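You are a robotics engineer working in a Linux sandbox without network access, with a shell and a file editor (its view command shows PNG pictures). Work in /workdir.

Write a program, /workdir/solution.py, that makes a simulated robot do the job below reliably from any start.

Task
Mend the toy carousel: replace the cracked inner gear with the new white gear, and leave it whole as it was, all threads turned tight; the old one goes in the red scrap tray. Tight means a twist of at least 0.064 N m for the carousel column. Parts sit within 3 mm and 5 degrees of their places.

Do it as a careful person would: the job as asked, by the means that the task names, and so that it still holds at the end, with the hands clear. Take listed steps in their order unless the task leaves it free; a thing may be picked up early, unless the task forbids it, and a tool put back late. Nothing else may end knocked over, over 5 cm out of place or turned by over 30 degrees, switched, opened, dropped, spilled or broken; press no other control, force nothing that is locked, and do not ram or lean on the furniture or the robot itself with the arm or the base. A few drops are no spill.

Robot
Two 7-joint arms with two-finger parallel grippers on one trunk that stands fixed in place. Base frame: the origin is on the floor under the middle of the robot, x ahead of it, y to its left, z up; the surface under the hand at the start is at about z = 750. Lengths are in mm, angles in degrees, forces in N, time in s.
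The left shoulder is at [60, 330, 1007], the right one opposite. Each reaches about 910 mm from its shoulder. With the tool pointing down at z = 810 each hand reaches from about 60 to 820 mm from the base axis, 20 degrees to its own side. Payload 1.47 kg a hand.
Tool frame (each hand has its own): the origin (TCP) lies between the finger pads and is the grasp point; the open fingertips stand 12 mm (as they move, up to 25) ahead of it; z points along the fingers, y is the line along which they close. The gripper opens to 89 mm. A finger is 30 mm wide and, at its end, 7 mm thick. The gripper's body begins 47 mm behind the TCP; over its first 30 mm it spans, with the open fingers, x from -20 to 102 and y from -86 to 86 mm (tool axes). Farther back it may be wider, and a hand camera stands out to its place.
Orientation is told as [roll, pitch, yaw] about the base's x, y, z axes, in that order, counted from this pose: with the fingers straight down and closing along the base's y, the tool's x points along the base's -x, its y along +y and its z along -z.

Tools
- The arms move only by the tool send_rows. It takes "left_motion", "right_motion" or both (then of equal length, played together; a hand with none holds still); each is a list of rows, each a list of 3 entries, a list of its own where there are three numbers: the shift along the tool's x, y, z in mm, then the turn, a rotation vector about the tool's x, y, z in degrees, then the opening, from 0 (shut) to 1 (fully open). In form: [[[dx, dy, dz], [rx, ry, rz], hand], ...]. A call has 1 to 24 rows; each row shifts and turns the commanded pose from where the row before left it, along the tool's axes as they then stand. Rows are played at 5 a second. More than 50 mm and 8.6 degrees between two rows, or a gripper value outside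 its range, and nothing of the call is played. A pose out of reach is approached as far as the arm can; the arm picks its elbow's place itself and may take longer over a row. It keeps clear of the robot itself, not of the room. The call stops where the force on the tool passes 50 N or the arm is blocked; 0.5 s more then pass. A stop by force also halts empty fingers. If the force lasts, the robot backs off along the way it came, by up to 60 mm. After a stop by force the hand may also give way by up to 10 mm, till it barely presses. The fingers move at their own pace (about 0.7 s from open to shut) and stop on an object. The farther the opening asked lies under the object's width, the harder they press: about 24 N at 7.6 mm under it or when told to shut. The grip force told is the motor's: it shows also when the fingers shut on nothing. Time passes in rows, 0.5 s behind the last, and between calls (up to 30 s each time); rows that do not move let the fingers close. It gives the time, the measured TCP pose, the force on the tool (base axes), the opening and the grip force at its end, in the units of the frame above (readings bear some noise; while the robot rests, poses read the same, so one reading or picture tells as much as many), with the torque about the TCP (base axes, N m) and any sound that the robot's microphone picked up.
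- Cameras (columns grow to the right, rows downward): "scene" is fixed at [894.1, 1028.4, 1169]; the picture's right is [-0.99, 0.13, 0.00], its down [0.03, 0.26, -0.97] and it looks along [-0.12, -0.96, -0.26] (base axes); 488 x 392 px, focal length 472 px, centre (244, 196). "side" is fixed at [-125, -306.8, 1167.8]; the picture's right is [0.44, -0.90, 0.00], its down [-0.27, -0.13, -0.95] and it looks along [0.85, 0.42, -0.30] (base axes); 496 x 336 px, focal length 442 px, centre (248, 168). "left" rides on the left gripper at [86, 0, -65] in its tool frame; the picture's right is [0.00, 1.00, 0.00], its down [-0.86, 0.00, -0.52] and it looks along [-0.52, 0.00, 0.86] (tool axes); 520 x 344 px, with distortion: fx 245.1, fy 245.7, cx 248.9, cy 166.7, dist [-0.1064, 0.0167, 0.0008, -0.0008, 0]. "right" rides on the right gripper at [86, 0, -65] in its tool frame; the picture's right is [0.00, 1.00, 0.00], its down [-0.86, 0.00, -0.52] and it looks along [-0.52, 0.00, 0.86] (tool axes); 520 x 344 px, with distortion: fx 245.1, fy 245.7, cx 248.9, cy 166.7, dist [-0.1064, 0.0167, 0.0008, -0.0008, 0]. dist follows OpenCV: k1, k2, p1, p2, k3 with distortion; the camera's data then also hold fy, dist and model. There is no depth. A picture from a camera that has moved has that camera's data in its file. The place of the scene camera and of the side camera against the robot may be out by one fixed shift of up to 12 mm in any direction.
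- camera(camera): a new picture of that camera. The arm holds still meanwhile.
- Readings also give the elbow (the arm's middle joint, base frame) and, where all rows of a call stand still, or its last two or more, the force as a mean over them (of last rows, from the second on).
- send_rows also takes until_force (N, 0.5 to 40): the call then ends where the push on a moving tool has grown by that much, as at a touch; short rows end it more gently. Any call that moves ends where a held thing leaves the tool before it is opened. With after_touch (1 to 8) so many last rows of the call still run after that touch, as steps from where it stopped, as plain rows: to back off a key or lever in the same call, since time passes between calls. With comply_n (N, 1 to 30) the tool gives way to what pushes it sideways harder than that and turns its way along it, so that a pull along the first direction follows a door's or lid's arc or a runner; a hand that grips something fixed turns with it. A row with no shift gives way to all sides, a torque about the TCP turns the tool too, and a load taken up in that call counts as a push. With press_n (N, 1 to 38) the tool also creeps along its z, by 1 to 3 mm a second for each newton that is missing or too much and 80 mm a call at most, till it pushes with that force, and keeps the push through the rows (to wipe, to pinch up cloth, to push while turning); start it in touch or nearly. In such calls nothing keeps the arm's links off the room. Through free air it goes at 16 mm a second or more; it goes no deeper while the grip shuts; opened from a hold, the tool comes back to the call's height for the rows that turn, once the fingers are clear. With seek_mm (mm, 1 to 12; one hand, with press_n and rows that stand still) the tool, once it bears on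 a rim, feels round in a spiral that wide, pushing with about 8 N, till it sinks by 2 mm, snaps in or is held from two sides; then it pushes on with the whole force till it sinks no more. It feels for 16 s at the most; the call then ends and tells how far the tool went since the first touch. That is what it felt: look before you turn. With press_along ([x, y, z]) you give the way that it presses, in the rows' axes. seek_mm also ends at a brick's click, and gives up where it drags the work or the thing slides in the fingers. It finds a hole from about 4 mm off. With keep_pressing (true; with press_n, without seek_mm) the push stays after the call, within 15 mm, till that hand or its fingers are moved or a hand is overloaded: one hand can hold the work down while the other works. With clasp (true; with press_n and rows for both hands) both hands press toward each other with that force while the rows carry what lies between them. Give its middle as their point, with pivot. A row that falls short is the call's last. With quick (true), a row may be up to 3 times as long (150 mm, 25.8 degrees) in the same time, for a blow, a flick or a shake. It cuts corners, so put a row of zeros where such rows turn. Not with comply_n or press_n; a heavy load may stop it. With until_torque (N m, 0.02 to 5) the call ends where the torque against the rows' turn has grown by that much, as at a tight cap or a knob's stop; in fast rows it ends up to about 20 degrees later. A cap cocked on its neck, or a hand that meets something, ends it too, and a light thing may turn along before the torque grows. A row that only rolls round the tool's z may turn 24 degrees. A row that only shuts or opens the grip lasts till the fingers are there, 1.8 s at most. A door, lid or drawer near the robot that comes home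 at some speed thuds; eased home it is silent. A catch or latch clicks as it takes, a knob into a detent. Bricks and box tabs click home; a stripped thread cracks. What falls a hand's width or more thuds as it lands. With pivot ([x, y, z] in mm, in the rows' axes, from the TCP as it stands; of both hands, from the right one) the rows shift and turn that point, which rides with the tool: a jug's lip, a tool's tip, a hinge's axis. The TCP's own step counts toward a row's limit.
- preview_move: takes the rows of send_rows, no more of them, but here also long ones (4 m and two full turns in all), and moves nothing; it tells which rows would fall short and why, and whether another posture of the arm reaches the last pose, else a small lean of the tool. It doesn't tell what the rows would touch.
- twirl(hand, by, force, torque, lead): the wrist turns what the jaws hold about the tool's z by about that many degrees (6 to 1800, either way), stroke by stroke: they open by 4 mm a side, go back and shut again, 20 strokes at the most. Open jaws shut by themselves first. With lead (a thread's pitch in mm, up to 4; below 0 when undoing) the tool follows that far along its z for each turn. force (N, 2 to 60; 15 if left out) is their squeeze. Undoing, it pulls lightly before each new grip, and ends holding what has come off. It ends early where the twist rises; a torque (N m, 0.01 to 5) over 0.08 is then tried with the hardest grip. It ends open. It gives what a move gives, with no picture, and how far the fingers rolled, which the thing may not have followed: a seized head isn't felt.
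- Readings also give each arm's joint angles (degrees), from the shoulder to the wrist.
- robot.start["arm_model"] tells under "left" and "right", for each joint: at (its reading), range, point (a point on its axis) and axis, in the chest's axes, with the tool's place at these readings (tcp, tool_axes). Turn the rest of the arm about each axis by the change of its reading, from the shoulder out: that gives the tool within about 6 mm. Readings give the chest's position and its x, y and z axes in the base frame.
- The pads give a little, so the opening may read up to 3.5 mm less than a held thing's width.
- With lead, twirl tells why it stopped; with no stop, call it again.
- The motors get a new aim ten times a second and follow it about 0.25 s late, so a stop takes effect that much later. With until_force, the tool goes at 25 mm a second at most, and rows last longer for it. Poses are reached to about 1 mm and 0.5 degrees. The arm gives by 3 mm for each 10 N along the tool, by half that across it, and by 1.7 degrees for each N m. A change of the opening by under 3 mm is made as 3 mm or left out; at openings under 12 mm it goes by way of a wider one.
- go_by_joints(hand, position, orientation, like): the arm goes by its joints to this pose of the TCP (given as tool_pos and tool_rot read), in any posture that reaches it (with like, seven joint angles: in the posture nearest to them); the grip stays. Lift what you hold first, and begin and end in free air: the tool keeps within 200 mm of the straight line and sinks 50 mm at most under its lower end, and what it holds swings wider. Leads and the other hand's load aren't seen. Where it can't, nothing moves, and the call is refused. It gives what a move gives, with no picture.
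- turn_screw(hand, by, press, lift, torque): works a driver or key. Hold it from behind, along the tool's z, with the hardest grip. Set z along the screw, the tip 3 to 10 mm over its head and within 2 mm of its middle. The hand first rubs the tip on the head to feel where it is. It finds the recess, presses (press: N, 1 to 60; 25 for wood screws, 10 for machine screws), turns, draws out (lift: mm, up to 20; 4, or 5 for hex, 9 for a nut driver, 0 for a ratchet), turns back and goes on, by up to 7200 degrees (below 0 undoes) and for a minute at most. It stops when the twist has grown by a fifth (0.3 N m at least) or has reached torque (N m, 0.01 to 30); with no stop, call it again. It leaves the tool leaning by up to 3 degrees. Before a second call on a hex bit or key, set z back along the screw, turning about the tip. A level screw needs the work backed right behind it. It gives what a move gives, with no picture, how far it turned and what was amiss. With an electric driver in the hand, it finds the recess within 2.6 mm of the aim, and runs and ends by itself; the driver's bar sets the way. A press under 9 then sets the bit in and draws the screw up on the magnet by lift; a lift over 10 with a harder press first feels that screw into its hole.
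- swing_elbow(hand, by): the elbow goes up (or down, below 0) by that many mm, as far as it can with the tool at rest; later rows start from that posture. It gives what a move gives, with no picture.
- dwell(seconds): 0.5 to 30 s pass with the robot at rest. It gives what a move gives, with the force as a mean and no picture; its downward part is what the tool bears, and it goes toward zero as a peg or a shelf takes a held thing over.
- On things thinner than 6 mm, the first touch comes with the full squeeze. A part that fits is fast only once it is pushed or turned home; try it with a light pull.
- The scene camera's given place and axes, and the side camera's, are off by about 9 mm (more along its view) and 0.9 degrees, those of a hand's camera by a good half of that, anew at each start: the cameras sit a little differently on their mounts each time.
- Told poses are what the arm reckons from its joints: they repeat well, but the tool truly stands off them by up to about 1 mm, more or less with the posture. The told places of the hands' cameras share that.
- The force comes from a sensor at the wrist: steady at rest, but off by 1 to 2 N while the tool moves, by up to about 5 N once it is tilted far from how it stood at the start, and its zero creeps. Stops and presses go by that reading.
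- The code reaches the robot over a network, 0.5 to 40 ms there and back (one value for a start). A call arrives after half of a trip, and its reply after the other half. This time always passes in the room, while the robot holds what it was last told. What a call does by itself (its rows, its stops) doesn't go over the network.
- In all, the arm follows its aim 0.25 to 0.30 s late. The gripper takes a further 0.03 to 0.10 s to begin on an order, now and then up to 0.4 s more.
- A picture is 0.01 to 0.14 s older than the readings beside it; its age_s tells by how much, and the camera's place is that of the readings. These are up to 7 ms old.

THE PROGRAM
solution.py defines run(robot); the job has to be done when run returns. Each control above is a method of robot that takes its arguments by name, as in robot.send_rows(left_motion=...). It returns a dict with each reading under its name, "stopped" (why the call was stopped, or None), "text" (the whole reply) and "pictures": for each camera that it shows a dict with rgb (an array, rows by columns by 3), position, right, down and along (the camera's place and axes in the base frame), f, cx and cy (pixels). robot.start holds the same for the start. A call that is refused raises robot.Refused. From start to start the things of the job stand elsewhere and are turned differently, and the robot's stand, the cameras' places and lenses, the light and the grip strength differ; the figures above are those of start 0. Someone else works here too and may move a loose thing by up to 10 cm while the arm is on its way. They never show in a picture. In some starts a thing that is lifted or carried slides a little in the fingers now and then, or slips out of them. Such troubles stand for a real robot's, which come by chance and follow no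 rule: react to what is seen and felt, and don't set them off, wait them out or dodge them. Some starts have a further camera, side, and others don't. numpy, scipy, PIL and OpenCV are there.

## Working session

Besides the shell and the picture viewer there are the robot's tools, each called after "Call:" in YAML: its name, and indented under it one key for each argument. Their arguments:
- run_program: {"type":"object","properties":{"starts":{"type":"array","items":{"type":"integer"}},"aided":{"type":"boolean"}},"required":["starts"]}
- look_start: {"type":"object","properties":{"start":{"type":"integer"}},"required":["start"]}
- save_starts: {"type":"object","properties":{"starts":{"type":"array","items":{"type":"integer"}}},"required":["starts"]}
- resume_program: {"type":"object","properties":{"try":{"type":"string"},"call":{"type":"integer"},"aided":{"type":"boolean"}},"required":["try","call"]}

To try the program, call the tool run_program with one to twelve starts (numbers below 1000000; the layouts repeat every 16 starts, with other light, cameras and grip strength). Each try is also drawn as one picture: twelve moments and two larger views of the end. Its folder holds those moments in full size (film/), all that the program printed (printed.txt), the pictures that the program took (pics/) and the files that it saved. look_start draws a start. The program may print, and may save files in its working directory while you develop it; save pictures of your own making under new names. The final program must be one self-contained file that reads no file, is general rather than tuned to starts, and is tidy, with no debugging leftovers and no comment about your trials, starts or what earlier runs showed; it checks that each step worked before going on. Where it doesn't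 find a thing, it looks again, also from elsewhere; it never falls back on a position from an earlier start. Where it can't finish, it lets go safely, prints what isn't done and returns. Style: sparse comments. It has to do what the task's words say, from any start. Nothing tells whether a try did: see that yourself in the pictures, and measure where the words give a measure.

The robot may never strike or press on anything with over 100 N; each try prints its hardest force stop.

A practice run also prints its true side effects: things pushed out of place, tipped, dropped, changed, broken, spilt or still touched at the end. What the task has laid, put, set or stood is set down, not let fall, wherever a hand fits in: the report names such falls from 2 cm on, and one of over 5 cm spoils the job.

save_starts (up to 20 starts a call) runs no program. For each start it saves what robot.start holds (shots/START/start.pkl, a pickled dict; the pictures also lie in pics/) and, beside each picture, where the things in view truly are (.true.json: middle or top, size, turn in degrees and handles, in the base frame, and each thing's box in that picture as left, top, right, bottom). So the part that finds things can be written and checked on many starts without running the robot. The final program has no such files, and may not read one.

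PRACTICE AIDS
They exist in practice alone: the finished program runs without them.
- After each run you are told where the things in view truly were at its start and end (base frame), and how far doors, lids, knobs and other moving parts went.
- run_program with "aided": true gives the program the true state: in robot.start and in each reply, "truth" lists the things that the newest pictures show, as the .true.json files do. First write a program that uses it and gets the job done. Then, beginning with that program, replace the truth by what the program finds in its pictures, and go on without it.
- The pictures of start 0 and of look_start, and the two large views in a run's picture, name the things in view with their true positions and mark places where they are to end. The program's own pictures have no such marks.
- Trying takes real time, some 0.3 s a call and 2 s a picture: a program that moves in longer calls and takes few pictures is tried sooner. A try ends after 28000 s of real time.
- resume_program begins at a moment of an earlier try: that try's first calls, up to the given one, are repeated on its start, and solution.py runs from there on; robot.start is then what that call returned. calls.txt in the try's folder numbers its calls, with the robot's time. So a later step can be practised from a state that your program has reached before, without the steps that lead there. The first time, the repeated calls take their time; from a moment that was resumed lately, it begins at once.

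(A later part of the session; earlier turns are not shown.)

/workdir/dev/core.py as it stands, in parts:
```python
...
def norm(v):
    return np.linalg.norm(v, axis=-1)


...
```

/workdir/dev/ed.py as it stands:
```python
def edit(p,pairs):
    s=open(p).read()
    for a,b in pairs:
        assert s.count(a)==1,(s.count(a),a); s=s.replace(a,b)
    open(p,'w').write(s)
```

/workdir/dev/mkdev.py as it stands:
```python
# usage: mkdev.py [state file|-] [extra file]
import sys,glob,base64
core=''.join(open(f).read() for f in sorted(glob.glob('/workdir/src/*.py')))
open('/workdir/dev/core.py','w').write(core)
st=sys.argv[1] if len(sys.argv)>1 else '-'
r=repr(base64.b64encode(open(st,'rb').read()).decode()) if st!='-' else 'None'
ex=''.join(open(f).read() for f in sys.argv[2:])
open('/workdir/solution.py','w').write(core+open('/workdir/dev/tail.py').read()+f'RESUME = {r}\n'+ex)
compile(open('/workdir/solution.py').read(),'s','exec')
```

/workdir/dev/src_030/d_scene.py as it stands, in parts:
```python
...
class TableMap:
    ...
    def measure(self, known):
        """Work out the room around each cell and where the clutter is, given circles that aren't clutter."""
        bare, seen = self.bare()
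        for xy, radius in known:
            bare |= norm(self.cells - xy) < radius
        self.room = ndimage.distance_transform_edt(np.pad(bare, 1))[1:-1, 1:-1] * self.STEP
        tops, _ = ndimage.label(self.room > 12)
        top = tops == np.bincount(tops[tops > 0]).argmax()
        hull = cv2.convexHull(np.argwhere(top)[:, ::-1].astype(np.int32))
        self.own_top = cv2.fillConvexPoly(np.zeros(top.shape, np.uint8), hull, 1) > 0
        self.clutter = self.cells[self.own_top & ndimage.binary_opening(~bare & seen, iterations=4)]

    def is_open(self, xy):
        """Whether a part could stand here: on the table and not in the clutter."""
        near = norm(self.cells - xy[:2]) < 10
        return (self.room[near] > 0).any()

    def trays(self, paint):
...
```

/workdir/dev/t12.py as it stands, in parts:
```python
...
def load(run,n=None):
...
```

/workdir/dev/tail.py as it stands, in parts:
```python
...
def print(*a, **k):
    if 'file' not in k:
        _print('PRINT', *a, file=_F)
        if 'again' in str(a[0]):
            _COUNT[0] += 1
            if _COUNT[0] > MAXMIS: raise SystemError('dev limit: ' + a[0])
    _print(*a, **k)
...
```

View /workdir/dev/v.png

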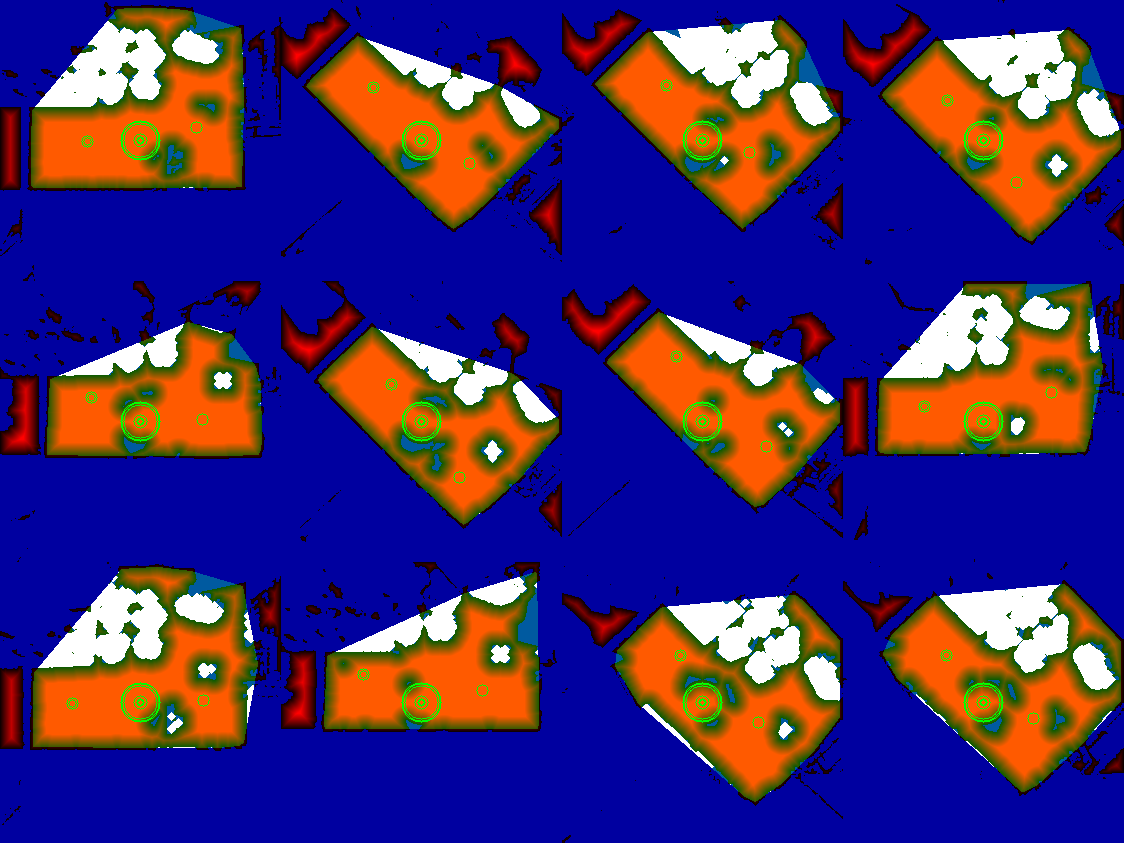

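```bash
cd /workdir; PYTHONPATH=dev python - <<'E'
from ed import edit
edit('src/d_scene.py',[('''        self.clutter = self.cells[self.own_top & ndimage.binary_opening(~bare & seen, iterations=4)]

    def is_open(self, xy):
        """Whether a part could stand here: on the table and not in the clutter."""
        near = norm(self.cells - xy[:2]) < 10
        return (self.room[near] > 0).any()
''','''        patches, _ = ndimage.label(self.own_top & ndimage.binary_opening(~bare & seen, iterations=4))
        self.clutter = self.cells[patches > 0]
        self.heaps = self.cells[(patches > 0) & (np.bincount(patches.ravel())[patches] > 300)]

    def is_open(self, xy):
        """Whether a part could stand here: on the table and not among the heaps of clutter."""
        on_table = self.own_top[norm(self.cells - xy[:2]) < 16].any()
        return on_table and norm(self.heaps - xy[:2]).min(initial=np.inf) > 18
''')])
E
python dev/mkdev.py -; cat > dev/t41.py <<'E'
from t12 import *
ims=[]
for run in sys.argv[1:]:
    j=load(run); m=j.map
    c0=m.cells[0,0]; cl=np.zeros(m.room.shape,bool)
    for xy in m.clutter: cl[tuple(np.round((xy-c0)/4).astype(int))]=1
    patches,_=ndimage.label(cl); print(run,sorted(np.bincount(patches.ravel())[1:]))
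E
cd dev; python t41.py 034_start49 030_start16 030_start18 030_start19 030_start23 030_start25 030_start27 030_start29 030_start31 030_start37 030_start42 029_start70 029_start63; cat tail.py | head -120
```

```text
034_start49 [np.int64(1), np.int64(1), np.int64(1), np.int64(2), np.int64(4), np.int64(1042), np.int64(6014)]
030_start16 [np.int64(1), np.int64(803), np.int64(1036), np.int64(1376)]
030_start18 [np.int64(41), np.int64(1135), np.int64(1793), np.int64(4430)]
030_start19 [np.int64(230), np.int64(1182), np.int64(6290)]
030_start23 [np.int64(1), np.int64(3), np.int64(3), np.int64(21), np.int64(239), np.int64(2151)]
030_start25 [np.int64(1), np.int64(1), np.int64(212), np.int64(857), np.int64(1273), np.int64(1665)]
030_start27 [np.int64(41), np.int64(41), np.int64(184), np.int64(976), np.int64(1401)]
030_start29 [np.int64(1), np.int64(1), np.int64(2), np.int64(4), np.int64(13), np.int64(178), np.int64(245), np.int64(1052), np.int64(5877)]
030_start31 [np.int64(1), np.int64(1), np.int64(2), np.int64(2), np.int64(18), np.int64(22), np.int64(41), np.int64(116), np.int64(129), np.int64(158), np.int64(167), np.int64(1014), np.int64(5784)]
030_start37 [np.int64(9), np.int64(9), np.int64(259), np.int64(912), np.int64(2441)]
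030_start42 [np.int64(1), np.int64(1), np.int64(49), np.int64(138), np.int64(381), np.int64(1109), np.int64(1674), np.int64(4146)]
029_start70 [np.int64(1), np.int64(1), np.int64(1), np.int64(1), np.int64(1), np.int64(1), np.int64(1), np.int64(1), np.int64(1), np.int64(1), np.int64(1), np.int64(1), np.int64(1), np.int64(1), np.int64(1), np.int64(1), np.int64(1), np.int64(1), np.int64(1), np.int64(1), np.int64(1), np.int64(1), np.int64(1), np.int64(1), np.int64(1), np.int64(1), np.int64(1), np.int64(1), np.int64(1), np.int64(5), np.int64(10), np.int64(11), np.int64(14), np.int64(22), np.int64(26), np.int64(28), np.int64(1205), np.int64(1740), np.int64(4365)]
029_start63 [np.int64(1), np.int64(1), np.int64(5), np.int64(9), np.int64(9), np.int64(202), np.int64(349), np.int64(1008), np.int64(5853)]


# ================= development only =================
import time as _time, pickle as _pickle, traceback as _tb, base64 as _b64, zlib as _zlib, io as _io
_F = open('log.txt', 'w', buffering=1)
_T = open('truth.txt', 'w', buffering=1)
def L(*a): print(*a, file=_F)
def f1(v, n=1): return '[' + ' '.join(f'{x:.{n}f}' for x in np.ravel(v)) + ']'
_NAMES = {'carousel base': BASE, 'white gear': NEW_GEAR, 'carousel cover': COVER, 'horse platform': PLATFORM, 'striped canopy': CANOPY,
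          'carousel column': COLUMN, 'scrap tray': TRAY, 'red scrap tray': TRAY, 'blue spares dish': DISH}
_ALL = {p.name: p for p in (BASE, OLD_GEAR, NEW_GEAR, WHEEL, COVER, PLATFORM, COLUMN, CANOPY, TRAY, DISH)}
def _part(name):
    if name in _NAMES: return _NAMES[name]
    if 'cracked' in name: return OLD_GEAR
    if 'wheel' in name and 'rear' not in name and 'front' not in name: return WHEEL
class Spy:
    def __init__(s, robot, n0=0):
        s.r = robot; s.start = robot.start; s.Refused = robot.Refused; s.n = n0; s.truth = {}; s.job = None; s.fresh = set(); s.names = set()
    def __getattr__(s, name):
        def call(**k):
            r = getattr(s.r, name)(**k); s.n += 1
            h = 'left' if 'left_motion' in k else 'right' if 'right_motion' in k else k.get('hand', k.get('camera', 'left'))
            if h not in ('left', 'right'): h = 'left'
            rows = k.get(h + '_motion')
            o = ' '.join(f'{a}={b}' for a, b in k.items() if 'motion' not in a and a not in ('press_along', 'camera'))
            g = lambda a: r.get(h + '_' + a, np.nan)
            snd = [l for l in r['text'].split('\n') if any(w in l.lower() for w in ('sound', 'heard', 'micro', 'short', 'thud', 'click', 'crack ', 'cracks'))]
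            if name == 'camera':
                L(f'#{s.n} pic {h}')
                s.fresh = set()
                for t in r.get('truth', []):
                    p = _part(t['name'])
                    if p and 'centre' in t: s.truth[p] = t; s.fresh.add(p)
                    elif t['name'] not in s.names: s.names.add(t['name']); L('  other', t['name'])
                j = s.job
                _T.write(repr((s.n, {p.name: s.truth[p] for p in s.fresh}, r.get(h + '_grip_width'), j.load.part.name if j and j.load else None)) + '\n')
                if j and j.load and j.load.part in s.fresh:
                    t = s.truth[j.load.part]; p = j.load_pose(); A = j.arm.axes
                    mid = placed(np.array([0, 0, (63 if j.load.part is PLATFORM else j.load.part.height) / 2]), p)
                    L(f'   INHAND {j.load.part.name} true-model(tool) {f1((np.array(t["centre"]) - mid) @ A)} tilt {t.get("tilt")} model lean {lean(p):.1f}')
            else:
                L(f'#{s.n} t{r["time_s"]:.0f} {name if name != "send_rows" else ""}{h[0]}{len(rows) if rows else ""} {o} p{f1(g("tool_pos"))} r{f1(g("tool_rot"))} F{f1(g("force"))} T{f1(g("ft_torque"), 3)} w{g("grip_width")} f{g("finger_force")}',
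                  ('STOP ' + r['stopped'].split('): ')[-1][:90].replace('the force on the tool changed by as much', 'TOUCH')) if r['stopped'] else '', ' | '.join(snd)[:200])
                if name == 'twirl': L(r['text'][:500])
            return r
        return call
def _wrap(name):
    f = getattr(Job, name)
    def g(self, *a, **k):
        L(f'> {name}', *[x.name for x in a if isinstance(x, (Part, Arm))])
        return f(self, *a, **k)
    setattr(Job, name, g)
for _n in ('find_carousel calibrate hover grasp set_down scrap regrip unscrew tighten fetch line_up slide_on search back_off stow '
           'recover give_up inspect visit snug column_holds visit_tray stand_up').split():
    if hasattr(Job, _n): _wrap(_n)
_see = Job.see
def _see2(self, view, part, radius, *a, **k):
    before = self.pose[part].copy(); ok = _see(self, view, part, radius, *a, **k); p = self.pose[part]; t = SPY.truth.get(part) if part in SPY.fresh else None
    L(f'   see {part.name} {ok} {f1(p[:4])} moved {norm(p[:2] - before[:2]):.1f}', f'ERR {f1(p[:2] - t["centre"][:2])} true {t["centre"]} yaw {t.get("yaw")} tilt {t.get("tilt")}' if t else '')
    return ok
Job.see = _see2
_ho = height_over
def height_over(*a):
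    r = _ho(*a); L(f'   drop {SLIDE - r[0]:.1f} match {r[1]:.2f}' if a[3] == SLIDE + 2 else f'   height_over {r[0]:.1f} score {r[1]:.2f}'); return r
_still = still_there
def still_there(*a):
    r = _still(*a); L('   still_there', r); return r
_matches = matches
def matches(view, shape, guess, radius, *a, **k):
    r = _matches(view, shape, guess, radius, *a, **k)
    if radius > 130: L('     matches', *[f'{f1(p[:3], 0)} {s:.2f}' for p, s in r])
    return r
_spot = spot
def spot(view, shape, guess, radius, *a, **k):
    t = _time.process_time(); r = _spot(view, shape, guess, radius, *a, **k); L(f'     spot {shape[0].paint} r{radius} {f1(r[0])} score {r[1]:.2f} {_time.process_time() - t:.1f}s'); return r
class _P(_pickle.Pickler):
    def persistent_id(s, o):
        if isinstance(o, Part): return 'P' + o.name
        if isinstance(o, Spy): return 'S'
        if isinstance(o, View): return 'V'
    def reducer_override(s, o):
        if isinstance(o, type) and o.__name__ in ('Job', 'Arm', 'Load', 'TableMap'): return str, ('CLS' + o.__name__,)
        return NotImplemented
def _state(job):
    def conv(o):
        if isinstance(o, Part): return ('PART', o.name)
        if isinstance(o, Arm): return ('ARM', o.name)
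        if isinstance(o, (Load, TableMap)): return ('OBJ', type(o).__name__, conv({k: v for k, v in vars(o).items() if k != 'views'}))
        if isinstance(o, dict): return {conv(k): conv(v) for k, v in o.items()}
        if isinstance(o, list): return [conv(v) for v in o]
        if isinstance(o, set): return {conv(v) for v in o}
        return o
    return (conv({k: v for k, v in vars(job).items() if k not in ('start_views', 'arms', 'robot', 'steps', 'survey')}),
            [{k: v for k, v in vars(a).items() if k not in ('robot', 'readings')} for a in job.arms])
def _restore(job, state):
    def conv(o):
        if isinstance(o, tuple) and o and isinstance(o[0], str):
            if o[0] == 'PART': return _ALL[o[1]]
            if o[0] == 'ARM': return job.arms[o[1] == 'right']
            if o[0] == 'OBJ':
                x = object.__new__(globals()[o[1]]); vars(x).update(conv(o[2])); return x
        if isinstance(o, dict): return {conv(k): conv(v) for k, v in o.items()}
        if isinstance(o, list): return [conv(v) for v in o]
        if isinstance(o, set): return {conv(v) for v in o}
        return o
    vars(job).update(conv(state[0]))
    for a, d in zip(job.arms, state[1]): vars(a).update(d)
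def snap(job, tag):
    L(f'=== {tag} at call {SPY.n}')
    open(f'state_{SPY.n}.bin', 'wb').write(_zlib.compress(_pickle.dumps((SPY.n, tag, _state(job)))))
_insist = Job.insist
_SKIP = [None]
def _insist2(self, step, part):
    tag = f'{step.__name__ if step.__name__ != "g" else "scrap"} {part.name}'
    if _SKIP[0] and _SKIP[0] != tag: return
    _SKIP[0] = None
    snap(self, tag)
    return _insist(self, step, part)
Job.insist = _insist2
_print = print
```

```bash
cd /workdir; sed -i 's/\[patches\] > 300)\]/[patches] > 500)]/' src/d_scene.py; grep -n "heaps" src/d_scene.py; python dev/mkdev.py -; tail -5 solution.py; grep -c "x_drop\|DROP" solution.py
```

```text
93:        self.heaps = self.cells[(patches > 0) & (np.bincount(patches.ravel())[patches] > 500)]
96:        """Whether a part could stand here: on the table and not among the heaps of clutter."""
98:        return on_table and norm(self.heaps - xy[:2]).min(initial=np.inf) > 18
    try:
        (EXPERIMENT if 'EXPERIMENT' in globals() else _run)(SPY)
    except Exception:
        L(_tb.format_exc()); _print(_tb.format_exc()[-120:])
RESUME = None
0
```

Call:
run_program:
  starts: [71,72,73,74,75,76,77,78,79,80,81,82]
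  aided: true

```text
start 71: the program ran to its end; ended at 611 s after 490 calls; force stops 0; side effects: none; picture: runs/035_start71/film.png
truly, at the start (base frame, mm): carousel base middle [676.0, 140.0, 804.0], turned -107.0 degrees; white gear middle [773.0, 334.0, 766.0], turned -83.0 degrees; carousel cover middle [676.0, 140.0, 799.0], turned -107.0 degrees; horse platform middle [676.0, 140.0, 855.0], turned -107.0 degrees; striped canopy middle [676.0, 140.0, 941.0], turned -107.0 degrees; carousel column middle [676.0, 140.0, 888.0], turned -107.0 degrees; scrap tray top [683.0, -107.0, 754.0], turned -93.0 degrees
truly, at the end (base frame, mm): carousel base middle [676.0, 140.0, 804.0], turned -108.0 degrees; white gear middle [665.0, 105.0, 782.0], turned 79.0 degrees; carousel cover middle [675.0, 140.0, 799.0], turned -108.0 degrees; horse platform middle [676.0, 140.0, 855.0], turned -109.0 degrees; striped canopy middle [676.0, 140.0, 941.0], turned -107.0 degrees; carousel column middle [676.0, 140.0, 889.0], turned 83.0 degrees; cracked inner gear middle [680.0, -105.0, 766.0], turned -35.0 degrees; scrap tray top [684.0, -108.0, 754.0], turned -93.0 degrees
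truly, parts that move: drive stick turns from 0 (shut) to 25 (open) degrees: -0 at the start, -0 to -0 on the way, -0 at the end; front wheels turns from 0 (shut) to 360 (open) degrees: 0 at the start, 0 to 0 on the way, 0 at the end; rear wheels turns from 0 (shut) to 360 (open) degrees: 0 at the start, 0 to 0 on the way, 0 at the end

start 72: the program ran to its end; ended at 609 s after 516 calls; force stops 0; side effects: none; picture: runs/035_start72/film.png
truly, at the start (base frame, mm): carousel base middle [679.0, 58.0, 804.0], turned 164.0 degrees; white gear middle [921.0, 201.0, 766.0], turned -135.0 degrees; carousel cover middle [679.0, 58.0, 799.0], turned 164.0 degrees; horse platform middle [679.0, 58.0, 855.0], turned 164.0 degrees; striped canopy middle [679.0, 58.0, 941.0], turned 164.0 degrees; carousel column middle [679.0, 58.0, 888.0], turned 164.0 degrees; scrap tray top [541.0, -152.0, 754.0], turned -108.0 degrees; red scrap tray middle [541.0, -152.0, 759.0], turned -108.0 degrees
truly, at the end (base frame, mm): carousel base middle [682.0, 58.0, 804.0], turned 164.0 degrees; white gear middle [647.0, 68.0, 782.0], turned -139.0 degrees; carousel cover middle [682.0, 58.0, 799.0], turned 164.0 degrees; horse platform middle [682.0, 57.0, 855.0], turned 163.0 degrees; striped canopy middle [682.0, 57.0, 941.0], turned 164.0 degrees; carousel column middle [682.0, 58.0, 889.0], turned -8.0 degrees; cracked inner gear middle [541.0, -151.0, 766.0], turned 134.0 degrees; scrap tray top [541.0, -152.0, 754.0], turned -108.0 degrees
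truly, parts that move: drive stick turns from 0 (shut) to 25 (open) degrees: -0 at the start, -0 to -0 on the way, -0 at the end; rear wheels turns from 0 (shut) to 360 (open) degrees: 0 at the start, 0 to 0 on the way, 0 at the end; front wheels turns from 0 (shut) to 360 (open) degrees: 0 at the start, 0 to 0 on the way, 0 at the end

start 73: the program ran to its end; ended at 623 s after 506 calls; force stops 0; side effects: none; picture: runs/035_start73/film.png
truly, at the start (base frame, mm): carousel base middle [649.0, 51.0, 804.0], turned -128.0 degrees; white gear middle [797.0, 170.0, 766.0], turned -107.0 degrees; carousel cover middle [649.0, 51.0, 799.0], turned -128.0 degrees; horse platform middle [649.0, 51.0, 855.0], turned -128.0 degrees; striped canopy middle [649.0, 51.0, 941.0], turned -128.0 degrees; carousel column middle [649.0, 51.0, 888.0], turned -128.0 degrees; scrap tray top [426.0, -102.0, 754.0], turned -166.0 degrees; red scrap tray middle [426.0, -102.0, 759.0], turned -166.0 degrees
truly, at the end (base frame, mm): carousel base middle [651.0, 49.0, 804.0], turned -129.0 degrees; white gear middle [628.0, 20.0, 782.0], turned -44.0 degrees; carousel cover middle [651.0, 48.0, 799.0], turned -129.0 degrees; horse platform middle [651.0, 48.0, 855.0], turned -129.0 degrees; striped canopy middle [651.0, 49.0, 941.0], turned -127.0 degrees; carousel column middle [651.0, 49.0, 889.0], turned 13.0 degrees; cracked inner gear middle [425.0, -101.0, 766.0], turned 130.0 degrees; scrap tray top [426.0, -102.0, 754.0], turned -166.0 degrees
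truly, parts that move: drive stick turns from 0 (shut) to 25 (open) degrees: -0 at the start, -0 to -0 on the way, -0 at the end; rear wheels turns from 0 (shut) to 360 (open) degrees: 0 at the start, 0 to 0 on the way, 0 at the end; front wheels turns from 0 (shut) to 360 (open) degrees: 0 at the start, 0 to 0 on the way, 0 at the end

start 74: the program ran to its end; ended at 729 s after 574 calls; force stops 0; side effects: none; picture: runs/035_start74/film.png
truly, at the start (base frame, mm): carousel base middle [674.0, -14.0, 804.0], turned -121.0 degrees; white gear middle [862.0, 73.0, 766.0], turned -125.0 degrees; carousel cover middle [674.0, -14.0, 799.0], turned -121.0 degrees; horse platform middle [674.0, -14.0, 855.0], turned -121.0 degrees; striped canopy middle [674.0, -14.0, 941.0], turned -121.0 degrees; carousel column middle [674.0, -14.0, 888.0], turned -121.0 degrees; scrap tray top [595.0, -237.0, 754.0], turned -145.0 degrees; red scrap tray middle [595.0, -237.0, 759.0], turned -145.0 degrees
truly, at the end (base frame, mm): carousel base middle [676.0, -14.0, 804.0], turned -123.0 degrees; white gear middle [657.0, -45.0, 782.0], turned -99.0 degrees; carousel cover middle [676.0, -14.0, 799.0], turned -123.0 degrees; horse platform middle [676.0, -14.0, 855.0], turned -107.0 degrees; striped canopy middle [676.0, -14.0, 941.0], turned -121.0 degrees; carousel column middle [676.0, -14.0, 888.0], turned 56.0 degrees; cracked inner gear middle [594.0, -237.0, 766.0], turned -171.0 degrees; scrap tray top [595.0, -237.0, 754.0], turned -145.0 degrees
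truly, parts that move: drive stick turns from 0 (shut) to 25 (open) degrees: -0 at the start, -0 to -0 on the way, -0 at the end; rear wheels turns from 0 (shut) to 360 (open) degrees: 0 at the start, 0 to 0 on the way, 0 at the end; front wheels turns from 0 (shut) to 360 (open) degrees: 0 at the start, 0 to 0 on the way, 0 at the end; pink box lid turns from 0 (shut) to 115 (open) degrees: -0 at the start, -0 to -0 on the way, -0 at the end

start 75: the program ran to its end; ended at 624 s after 513 calls; force stops 0; side effects: none; picture: runs/035_start75/film.png
truly, at the start (base frame, mm): carousel base middle [574.0, 15.0, 804.0], turned 179.0 degrees; white gear middle [833.0, 119.0, 766.0], turned -132.0 degrees; carousel cover middle [574.0, 15.0, 799.0], turned 179.0 degrees; horse platform middle [574.0, 15.0, 855.0], turned 179.0 degrees; striped canopy middle [574.0, 15.0, 941.0], turned 179.0 degrees; carousel column middle [574.0, 15.0, 888.0], turned 179.0 degrees; scrap tray top [473.0, -240.0, 754.0], turned -131.0 degrees; red scrap tray middle [473.0, -240.0, 759.0], turned -131.0 degrees
truly, at the end (base frame, mm): carousel base middle [574.0, 16.0, 804.0], turned 178.0 degrees; white gear middle [537.0, 18.0, 782.0], turned -117.0 degrees; carousel cover middle [574.0, 16.0, 799.0], turned 178.0 degrees; horse platform middle [574.0, 17.0, 855.0], turned 178.0 degrees; striped canopy middle [574.0, 16.0, 941.0], turned 179.0 degrees; carousel column middle [574.0, 16.0, 889.0], turned 6.0 degrees; cracked inner gear middle [472.0, -239.0, 766.0], turned 126.0 degrees; scrap tray top [473.0, -240.0, 754.0], turned -131.0 degrees
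truly, parts that move: drive stick turns from 0 (shut) to 25 (open) degrees: -0 at the start, -0 to -0 on the way, -0 at the end; front wheels turns from 0 (shut) to 360 (open) degrees: 0 at the start, 0 to 0 on the way, 0 at the end; rear wheels turns from 0 (shut) to 360 (open) degrees: 0 at the start, 0 to 0 on the way, 0 at the end

start 76: the program ran to its end; ended at 590 s after 485 calls; force stops 0; side effects: none; picture: runs/035_start76/film.png
truly, at the start (base frame, mm): carousel base middle [302.0, 600.0, 804.0], turned -87.0 degrees; white gear middle [380.0, 822.0, 766.0], turned -70.0 degrees; carousel cover middle [302.0, 600.0, 799.0], turned -87.0 degrees; horse platform middle [302.0, 600.0, 855.0], turned -87.0 degrees; striped canopy middle [302.0, 600.0, 941.0], turned -87.0 degrees; carousel column middle [302.0, 600.0, 888.0], turned -87.0 degrees; scrap tray top [420.0, 342.0, 754.0], turned -110.0 degrees
truly, at the end (base frame, mm): carousel base middle [306.0, 604.0, 804.0], turned -88.0 degrees; white gear middle [308.0, 568.0, 782.0], turned 11.0 degrees; carousel cover middle [306.0, 604.0, 799.0], turned -88.0 degrees; horse platform middle [307.0, 605.0, 855.0], turned -89.0 degrees; striped canopy middle [307.0, 604.0, 941.0], turned -87.0 degrees; carousel column middle [306.0, 604.0, 889.0], turned 97.0 degrees; cracked inner gear middle [419.0, 343.0, 766.0], turned -179.0 degrees; scrap tray top [420.0, 342.0, 754.0], turned -110.0 degrees; red scrap tray middle [420.0, 342.0, 759.0], turned -110.0 degrees
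truly, parts that move: drive stick turns from 0 (shut) to 25 (open) degrees: -0 at the start, -0 to -0 on the way, -0 at the end; rear wheels turns from 0 (shut) to 360 (open) degrees: 0 at the start, 0 to 0 on the way, 0 at the end; front wheels turns from 0 (shut) to 360 (open) degrees: 0 at the start, 0 to 0 on the way, 0 at the end

start 77: the program ran to its end; ended at 577 s after 491 calls; force stops 0; side effects: none; picture: runs/035_start77/film.png
truly, at the start (base frame, mm): carousel base middle [417.0, 387.0, 804.0], turned -143.0 degrees; white gear middle [477.0, 621.0, 766.0], turned -115.0 degrees; carousel cover middle [417.0, 387.0, 799.0], turned -143.0 degrees; horse platform middle [417.0, 387.0, 855.0], turned -143.0 degrees; striped canopy middle [417.0, 387.0, 941.0], turned -143.0 degrees; carousel column middle [417.0, 387.0, 888.0], turned -143.0 degrees; scrap tray top [534.0, 119.0, 754.0], turned -92.0 degrees; blue spares dish middle [477.0, 621.0, 759.0], turned -115.0 degrees; red scrap tray middle [534.0, 119.0, 759.0], turned -92.0 degrees
truly, at the end (base frame, mm): carousel base middle [417.0, 384.0, 804.0], turned -143.0 degrees; white gear middle [388.0, 362.0, 782.0], turned -115.0 degrees; carousel cover middle [417.0, 384.0, 799.0], turned -142.0 degrees; horse platform middle [417.0, 384.0, 855.0], turned -143.0 degrees; striped canopy middle [417.0, 384.0, 941.0], turned -143.0 degrees; carousel column middle [417.0, 384.0, 889.0], turned 63.0 degrees; cracked inner gear middle [533.0, 121.0, 766.0], turned 157.0 degrees; scrap tray top [534.0, 119.0, 754.0], turned -92.0 degrees; blue spares dish middle [477.0, 621.0, 759.0], turned -115.0 degrees
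truly, parts that move: drive stick turns from 0 (shut) to 25 (open) degrees: -0 at the start, -0 to -0 on the way, -0 at the end; rear wheels turns from 0 (shut) to 360 (open) degrees: 0 at the start, 0 to 0 on the way, 0 at the end; front wheels turns from 0 (shut) to 360 (open) degrees: 0 at the start, 0 to 0 on the way, 0 at the end

start 78: the program ran to its end; ended at 689 s after 542 calls; force stops 0; side effects: none; picture: runs/035_start78/film.png
truly, at the start (base frame, mm): carousel base middle [628.0, 159.0, 804.0], turned -170.0 degrees; white gear middle [863.0, 266.0, 766.0], turned -157.0 degrees; carousel cover middle [628.0, 159.0, 799.0], turned -170.0 degrees; horse platform middle [628.0, 159.0, 855.0], turned -170.0 degrees; striped canopy middle [628.0, 159.0, 941.0], turned -170.0 degrees; carousel column middle [628.0, 159.0, 888.0], turned -170.0 degrees; scrap tray top [559.0, -46.0, 754.0], turned -107.0 degrees; red scrap tray middle [559.0, -46.0, 759.0], turned -107.0 degrees
truly, at the end (base frame, mm): carousel base middle [623.0, 159.0, 804.0], turned -172.0 degrees; white gear middle [587.0, 154.0, 782.0], turned -123.0 degrees; carousel cover middle [624.0, 159.0, 799.0], turned -170.0 degrees; horse platform middle [624.0, 159.0, 855.0], turned -152.0 degrees; striped canopy middle [623.0, 159.0, 941.0], turned -170.0 degrees; carousel column middle [623.0, 159.0, 889.0], turned 36.0 degrees; cracked inner gear middle [557.0, -45.0, 766.0], turned 143.0 degrees; scrap tray top [559.0, -46.0, 754.0], turned -107.0 degrees
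truly, parts that move: drive stick turns from 0 (shut) to 25 (open) degrees: -0 at the start, -0 to -0 on the way, -0 at the end; rear wheels turns from 0 (shut) to 360 (open) degrees: 0 at the start, 0 to 0 on the way, 0 at the end; front wheels turns from 0 (shut) to 360 (open) degrees: 0 at the start, 0 to 0 on the way, 0 at the end
the cracked gear is no longer between the fingers; trying again

start 79: the program ran to its end; ended at 629 s after 506 calls; force stops 0; side effects: none; picture: runs/035_start79/film.png
truly, at the start (base frame, mm): carousel base middle [468.0, 378.0, 804.0], turned -113.0 degrees; white gear middle [463.0, 651.0, 766.0], turned -92.0 degrees; carousel cover middle [468.0, 378.0, 799.0], turned -113.0 degrees; horse platform middle [468.0, 378.0, 855.0], turned -113.0 degrees; striped canopy middle [468.0, 378.0, 941.0], turned -113.0 degrees; carousel column middle [468.0, 378.0, 888.0], turned -113.0 degrees; scrap tray top [478.0, 125.0, 754.0], turned -87.0 degrees; blue spares dish middle [463.0, 651.0, 759.0], turned -92.0 degrees; artificial plant middle [683.0, 484.0, 781.0], turned -129.0 degrees; red scrap tray middle [478.0, 125.0, 759.0], turned -87.0 degrees; plush flower middle [692.0, 351.0, 768.0]
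truly, at the end (base frame, mm): carousel base middle [464.0, 373.0, 804.0], turned -120.0 degrees; white gear middle [446.0, 341.0, 782.0], turned -66.0 degrees; carousel cover middle [464.0, 372.0, 799.0], turned -114.0 degrees; horse platform middle [464.0, 373.0, 855.0], turned -115.0 degrees; striped canopy middle [465.0, 373.0, 941.0], turned -117.0 degrees; carousel column middle [464.0, 373.0, 889.0], turned 70.0 degrees; cracked inner gear middle [475.0, 124.0, 766.0], turned 154.0 degrees; scrap tray top [478.0, 125.0, 754.0], turned -87.0 degrees; blue spares dish middle [463.0, 651.0, 759.0], turned -92.0 degrees
truly, parts that move: drive stick turns from 0 (shut) to 25 (open) degrees: -0 at the start, -0 to -0 on the way, -0 at the end; rear wheels turns from 0 (shut) to 360 (open) degrees: 0 at the start, 0 to 0 on the way, 0 at the end; front wheels turns from 0 (shut) to 360 (open) degrees: 0 at the start, 0 to 0 on the way, 0 at the end

start 80: the program ran to its end; ended at 598 s after 497 calls; force stops 0; side effects: none; picture: runs/035_start80/film.png
truly, at the start (base frame, mm): carousel base middle [592.0, 5.0, 804.0], turned -122.0 degrees; white gear middle [806.0, 197.0, 766.0], turned -134.0 degrees; carousel cover middle [592.0, 5.0, 799.0], turned -122.0 degrees; horse platform middle [592.0, 5.0, 855.0], turned -122.0 degrees; striped canopy middle [592.0, 5.0, 941.0], turned -122.0 degrees; carousel column middle [592.0, 5.0, 888.0], turned -122.0 degrees; scrap tray top [498.0, -185.0, 754.0], turned -160.0 degrees; red scrap tray middle [498.0, -185.0, 759.0], turned -160.0 degrees
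truly, at the end (base frame, mm): carousel base middle [592.0, 6.0, 804.0], turned -123.0 degrees; white gear middle [572.0, -24.0, 782.0], turned 116.0 degrees; carousel cover middle [591.0, 7.0, 799.0], turned -122.0 degrees; horse platform middle [591.0, 7.0, 855.0], turned -123.0 degrees; striped canopy middle [592.0, 7.0, 941.0], turned -62.0 degrees; carousel column middle [592.0, 6.0, 889.0], turned 64.0 degrees; cracked inner gear middle [498.0, -187.0, 766.0], turned -50.0 degrees; scrap tray top [498.0, -185.0, 754.0], turned -160.0 degrees
truly, parts that move: drive stick turns from 0 (shut) to 25 (open) degrees: -0 at the start, -0 to -0 on the way, -0 at the end; front wheels turns from 0 (shut) to 360 (open) degrees: 0 at the start, 0 to 0 on the way, 0 at the end; rear wheels turns from 0 (shut) to 360 (open) degrees: 0 at the start, 0 to 0 on the way, 0 at the end

start 81: the program ran to its end; ended at 597 s after 496 calls; force stops 0; side effects: none; picture: runs/035_start81/film.png
truly, at the start (base frame, mm): carousel base middle [479.0, 370.0, 804.0], turned -72.0 degrees; white gear middle [476.0, 582.0, 766.0], turned -85.0 degrees; carousel cover middle [479.0, 370.0, 799.0], turned -72.0 degrees; horse platform middle [479.0, 370.0, 855.0], turned -72.0 degrees; striped canopy middle [479.0, 370.0, 941.0], turned -72.0 degrees; carousel column middle [479.0, 370.0, 888.0], turned -72.0 degrees; scrap tray top [532.0, 147.0, 754.0], turned -79.0 degrees; blue spares dish middle [476.0, 582.0, 759.0], turned -85.0 degrees
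truly, at the end (base frame, mm): carousel base middle [481.0, 369.0, 804.0], turned -73.0 degrees; white gear middle [492.0, 334.0, 782.0], turned -142.0 degrees; carousel cover middle [481.0, 369.0, 799.0], turned -73.0 degrees; horse platform middle [481.0, 369.0, 855.0], turned -71.0 degrees; striped canopy middle [481.0, 369.0, 941.0], turned -72.0 degrees; carousel column middle [481.0, 369.0, 889.0], turned 155.0 degrees; cracked inner gear middle [532.0, 147.0, 766.0], turned -21.0 degrees; scrap tray top [532.0, 147.0, 754.0], turned -79.0 degrees; blue spares dish middle [476.0, 582.0, 759.0], turned -85.0 degrees
truly, parts that move: drive stick turns from 0 (shut) to 25 (open) degrees: -0 at the start, -0 to -0 on the way, -0 at the end; light button slides from 0 (shut) to 3 (open) mm: -0 at the start, -0 to -0 on the way, -0 at the end; rear wheels turns from 0 (shut) to 360 (open) degrees: 0 at the start, 0 to 0 on the way, 0 at the end; front wheels turns from 0 (shut) to 360 (open) degrees: 0 at the start, 0 to 0 on the way, 0 at the end

start 82: the program ran to its end; ended at 258 s after 214 calls; force stops 0; side effects: none; picture: runs/035_start82/film.png
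truly, at the start (base frame, mm): carousel base middle [656.0, 107.0, 804.0], turned -131.0 degrees; white gear middle [874.0, 251.0, 766.0], turned -107.0 degrees; carousel cover middle [656.0, 107.0, 799.0], turned -131.0 degrees; horse platform middle [656.0, 107.0, 855.0], turned -131.0 degrees; striped canopy middle [656.0, 107.0, 941.0], turned -131.0 degrees; carousel column middle [656.0, 107.0, 888.0], turned -131.0 degrees; scrap tray top [608.0, -82.0, 754.0], turned -143.0 degrees; red scrap tray middle [608.0, -82.0, 759.0], turned -143.0 degrees
truly, at the end (base frame, mm): carousel base middle [656.0, 106.0, 804.0], turned -131.0 degrees; white gear middle [874.0, 251.0, 766.0], turned -107.0 degrees; carousel cover middle [656.0, 103.0, 818.0], turned -138.0 degrees; horse platform middle [721.0, 267.0, 781.0], turned -143.0 degrees; striped canopy middle [825.0, 403.0, 782.0], turned -105.0 degrees; carousel column middle [512.0, -14.0, 792.0], turned -163.0 degrees; scrap tray top [608.0, -82.0, 754.0], turned -143.0 degrees
truly, parts that move: drive stick turns from 0 (shut) to 25 (open) degrees: -0 at the start, -0 to -0 on the way, -0 at the end; rear wheels turns from 0 (shut) to 360 (open) degrees: 0 at the start, 0 to 0 on the way, 0 at the end; front wheels turns from 0 (shut) to 360 (open) degrees: 0 at the start, 0 to 0 on the way, 0 at the end
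the cover slipped out of the fingers; trying again
Stopped: the cover was not found.
Not done: take off the cover; take off the drive wheel; scrap the cracked gear; fit the white gear; fit the drive wheel; fit the cover; fit the platform; fit the column; fit the canopy
```

```bash
cd /workdir; grep -n "===" runs/035_start82/log.txt; awk '/=== remove cover/{f=1} f' runs/035_start82/log.txt | cut -c1-190 | head -90; python dev/sumr.py runs/035_* | cut -c1-250
```

```text
51:=== remove canopy at call 33
89:=== remove column at call 57
230:=== remove platform at call 153
269:=== remove cover at call 179
=== remove cover at call 179
> grasp cover
> hover cover
#180 t213 l2  p[720.4 266.5 892.0] r[-0.1 -0.3 174.6] F[0.1 0.4 -0.3] T[-0.060 0.010 0.000] w62.4 f0.1  
#181 t214 l4  p[655.1 107.9 892.0] r[-0.2 0.1 179.2] F[0.7 0.7 -0.2] T[-0.090 0.080 0.000] w62.4 f0.0  
#182 t215 l1  p[655.3 106.3 882.4] r[0.0 0.1 179.1] F[0.3 -0.1 -0.1] T[0.020 0.040 0.000] w62.4 f0.1  
#183 t216 l1  p[655.2 106.3 882.2] r[0.0 0.1 179.1] F[0.2 0.0 -0.1] T[0.010 0.020 0.000] w62.4 f0.0  
#184 pic left
     spot green r24 [655.4 106.7 777.8 19.0 0.0 0.0] score 0.63 0.1s
   see cover True [655.4 106.7 777.8 19.0] moved 0.2 ERR [-0.6 0.7] true [656.0, 106.0, 799.0] yaw -131.0 tilt 0
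#185 t216 l1  p[655.2 106.2 882.3] r[0.0 0.1 179.6] F[0.2 0.3 0.1] T[-0.030 0.020 0.000] w62.4 f0.0  
#186 t219 l11 until_force=4 p[654.6 106.1 831.6] r[0.0 0.1 179.6] F[0.4 0.1 0.0] T[-0.010 0.040 0.000] w62.4 f0.1  
#187 t220 l1  p[654.6 106.1 831.9] r[0.0 0.1 179.6] F[0.1 0.1 0.0] T[-0.010 0.020 0.010] w62.4 f0.0  
#188 pic left
     spot green r8 [656.0 106.5 778.1 19.0 0.0 0.0] score 0.62 0.1s
   see cover True [656.0 106.5 778.1 19.0] moved 0.6 ERR [-0.0 0.5] true [656.0, 106.0, 799.0] yaw -131.0 tilt 0
#189 t221 l1  p[656.4 106.4 832.3] r[0.1 -0.1 179.2] F[0.5 0.2 0.4] T[-0.020 0.060 0.000] w62.4 f0.0  
#190 t222 l1  p[656.5 107.2 831.8] r[0.1 -0.2 179.2] F[0.3 0.2 -0.2] T[-0.030 0.030 0.000] w62.4 f0.0  
#191 t222 l1  p[655.3 106.7 831.9] r[0.1 -0.2 179.7] F[-0.1 0.2 0.0] T[-0.020 -0.020 0.000] w62.4 f0.1  
#192 t224 l1  p[655.5 105.7 831.6] r[-0.1 0.3 179.7] F[-0.3 0.5 0.4] T[0.090 -0.030 0.020] w41.2 f28.2  
#193 t226 l8  p[655.0 105.3 924.6] r[-0.1 0.3 179.7] F[0.5 0.3 -0.4] T[-0.030 0.060 0.000] w34.0 f3.3  
PRINT the cover slipped out of the fingers; trying again
> back_off
#194 t227 l1  p[654.9 105.5 924.1] r[-0.1 0.3 179.7] F[0.6 0.2 0.0] T[-0.020 0.080 0.000] w52.4 f0.0  
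#195 t228 l1  p[655.5 106.2 949.0] r[-0.1 0.3 179.7] F[0.1 0.4 0.1] T[-0.050 0.010 0.000] w52.4 f0.0  
#196 t229 l1  p[655.4 105.4 973.6] r[-0.1 0.3 179.7] F[0.4 0.0 0.2] T[0.000 0.060 0.000] w52.4 f0.0  
> recover cover
#197 t230 l3  p[655.2 106.8 941.1] r[0.0 -0.2 159.3] F[0.0 -0.2 0.0] T[0.030 -0.010 0.000] w52.4 f0.1  
#198 t230 l1  p[655.3 107.1 941.1] r[0.0 -0.2 159.5] F[0.1 0.1 -0.2] T[0.000 0.010 0.000] w52.4 f0.0  
#199 pic left
   height_over 12.3 score 0.37
> search cover
#200 t233 l6  p[610.2 123.6 1149.4] r[0.0 0.0 159.5] F[0.6 0.1 -0.8] T[-0.010 0.060 -0.020] w52.4 f0.2  
#201 t235 l5  p[618.8 120.6 1149.7] r[0.0 30.7 159.5] F[-0.1 0.5 -0.4] T[-0.060 -0.050 -0.040] w52.4 f0.1  
#202 t236 l1  p[618.8 120.4 1150.0] r[0.0 30.8 159.5] F[-0.1 0.3 -0.1] T[-0.030 -0.040 -0.020] w52.4 f0.1  
#203 pic left
     matches [577 48 750] 0.06 [653 8 750] 0.05 [583 42 750] 0.04 [701 13 750] 0.04 [617 16 750] 0.04 [651 99 750] 0.03
#204 t238 l6  p[495.0 -77.4 1150.4] r[0.0 31.2 136.8] F[-0.2 0.9 0.0] T[-0.080 -0.050 -0.030] w52.4 f0.0  
#205 t239 l1  p[494.8 -77.6 1150.2] r[0.1 31.3 136.8] F[0.0 0.3 -0.3] T[-0.040 -0.040 -0.020] w52.4 f0.1  
#206 pic left
     matches [678 123 750] 0.21 [678 123 750] 0.21 [678 123 750] 0.21 [593 183 750] 0.19 [887 94 750] 0.17 [655 105 750] 0.00
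#207 t246 l11  p[656.9 348.3 1151.1] r[-0.1 31.1 -178.4] F[-0.1 0.6 -0.3] T[-0.060 -0.050 -0.060] w52.4 f0.0  
#208 t248 l1  p[656.7 349.5 1149.5] r[-0.1 31.1 -178.4] F[0.1 0.7 0.1] T[-0.090 0.010 -0.070] w52.4 f0.0  
#209 pic left
     matches [644 79 750] 0.31 [655 105 750] 0.00
> give_up
> back_off
#210 t253 l1  p[656.7 349.3 1149.6] r[-0.1 31.1 -178.4] F[0.0 0.8 0.0] T[-0.100 -0.010 -0.080] w70.4 f0.0  
#211 t254 l1  p[657.0 349.4 1174.0] r[-0.1 31.0 -178.4] F[0.2 0.5 -0.3] T[-0.060 -0.010 -0.050] w70.4 f0.1  
#212 t254 l1  p[656.8 349.2 1200.5] r[-0.1 31.1 -178.4] F[-0.1 0.5 0.4] T[-0.040 0.000 -0.040] w70.4 f0.0  
> stow left
#213 t255 l1  p[657.0 349.3 1199.7] r[-0.1 31.1 -178.4] F[0.1 0.4 0.2] T[-0.040 0.010 -0.030] w70.4 f0.0  
#214 t258 l10  p[319.5 479.4 1120.6] r[0.4 -0.2 -149.9] F[0.0 0.4 0.2] T[-0.040 -0.020 0.000] w88.8 f0.0  
PRINT Stopped: the cover was not found.
PRINT Not done: take off the cover; take off the drive wheel; scrap the cracked gear; fit the white gear; fit the drive wheel; fit the cover; fit the platform; fit the column; fit the canopy
035_start71 |rem:cano@33 |rem:colu@54 rg9 |rem:plat@155 |rem:cove@177 |rem:driv@201 |scr:crac@223 |fit:whit@258 |fit:driv@285 |fit:cove@315 |fit:plat@342 seek854 |fit:colu@370 snug(.02 .00 .02 .01 n4) rg3 snug(.03 .01 .02 .01 n4) rg3 snug(.08 .07 .09

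035_start72 |rem:cano@38 |rem:colu@62 rg9 |rem:plat@160 |rem:cove@182 |rem:driv@210 |scr:crac@232 |fit:whit@266 seek804 |fit:driv@317 |fit:cove@344 |fit:plat@368 |fit:colu@396 rg6 snug(.09 .09 .10 .11 .09 .11 n10) |fit:cano@489 

035_start73 |rem:cano@33 |rem:colu@54 rg9 |rem:plat@153 |rem:cove@178 |rem:driv@200 |scr:crac@222 |fit:whit@257 |fit:driv@306 seek825 |fit:cove@334 |fit:plat@360 |fit:colu@384 rg6 snug(.10 .10 .11 .11 .12 .12 n12) |fit:cano@481 

035_start74 |rem:cano@64 |rem:colu@86 rg9 |rem:plat@183 |rem:cove@208 |rem:driv@231 |scr:crac@256 |fit:whit@290 search seek802 |fit:driv@359 d-1.6/0.74 |fit:cove@388 |fit:plat@417 |fit:colu@446 rg6 snug(.09 .10 .09 .11 .10 .42 n21) B[2,1,-3] |fit:can

035_start75 |rem:cano@38 |rem:colu@62 rg9 |rem:plat@154 |rem:cove@179 |rem:driv@209 |scr:crac@233 d-1.8/0.52 |fit:whit@267 seek802 |fit:driv@317 |fit:cove@341 |fit:plat@367 seek854 |fit:colu@395 rg6 snug(.11 .10 .12 .12 .13 .12 n12) |fit:cano@483 

035_start76 |rem:cano@32 |rem:colu@56 rg9 |rem:plat@155 |rem:cove@183 |rem:driv@207 |scr:crac@231 |fit:whit@262 |fit:driv@288 seek828 |fit:cove@316 |fit:plat@339 |fit:colu@364 seek917 rg6 snug(.08 .09 .10 .09 .10 .12 n9) B[1,4,-4] |fit:cano@457 

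035_start77 |rem:cano@32 |rem:colu@54 rg9 |rem:plat@141 |rem:cove@163 |rem:driv@186 d-2.2/0.85 |scr:crac@211 d-2.3/0.59 |fit:whit@245 seek803 |fit:driv@277 seek826 |fit:cove@308 |fit:plat@334 |fit:colu@359 rg2 snug(.04 .03 .04 .03 n4) rg3 snug(.03 .0

035_start78 |rem:cano@33 |rem:colu@57 rg9 |rem:plat@154 |rem:cove@179 |rem:driv@206 |scr:crac@229 "the cracked gear is no longer between the fingers" |fit:whit@280 seek803 B[-4,0,-2] |fit:driv@332 d-2.1/0.62 seek901 seek825 |fit:cove@364 |fit:plat@39

035_start79 |rem:cano@32 |rem:colu@53 rg9 |rem:plat@154 |rem:cove@179 |rem:driv@204 |scr:crac@228 |fit:whit@260 seek801 B[-5,-6,-4] |fit:driv@292 seek828 |fit:cove@324 |fit:plat@351 seek854 |fit:colu@382 rg6 snug(.09 .08 .11 .09 .11 .11 n13) B[2,1,-3

035_start80 |rem:cano@33 |rem:colu@54 rg9 d-2.3/0.55 |rem:plat@146 |rem:cove@171 |rem:driv@196 |scr:crac@221 |fit:whit@256 |fit:driv@305 seek824 |fit:cove@331 |fit:plat@358 |fit:colu@383 snug(.03 .02 .02 .04 n4) rg6 snug(.12 .10 .13 .12 .12 .13 n13) 

035_start81 |rem:cano@32 |rem:colu@53 rg9 |rem:plat@145 |rem:cove@168 |rem:driv@192 |scr:crac@214 |fit:whit@251 |fit:driv@280 |fit:cove@308 |fit:plat@334 seek855 |fit:colu@364 rg6 snug(.10 .11 .12 .13 .13 .13 n12) B[3,0,0] |fit:cano@458 search 

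035_start82 |rem:cano@33 |rem:colu@57 rg9 |rem:plat@153 |rem:cove@179 "the cover slipped out of the fingers" search "Stopped: the cover was not found." "Not done: take off the cover; take off the drive wheel; scrap the cracked gear; fit the white gea
```

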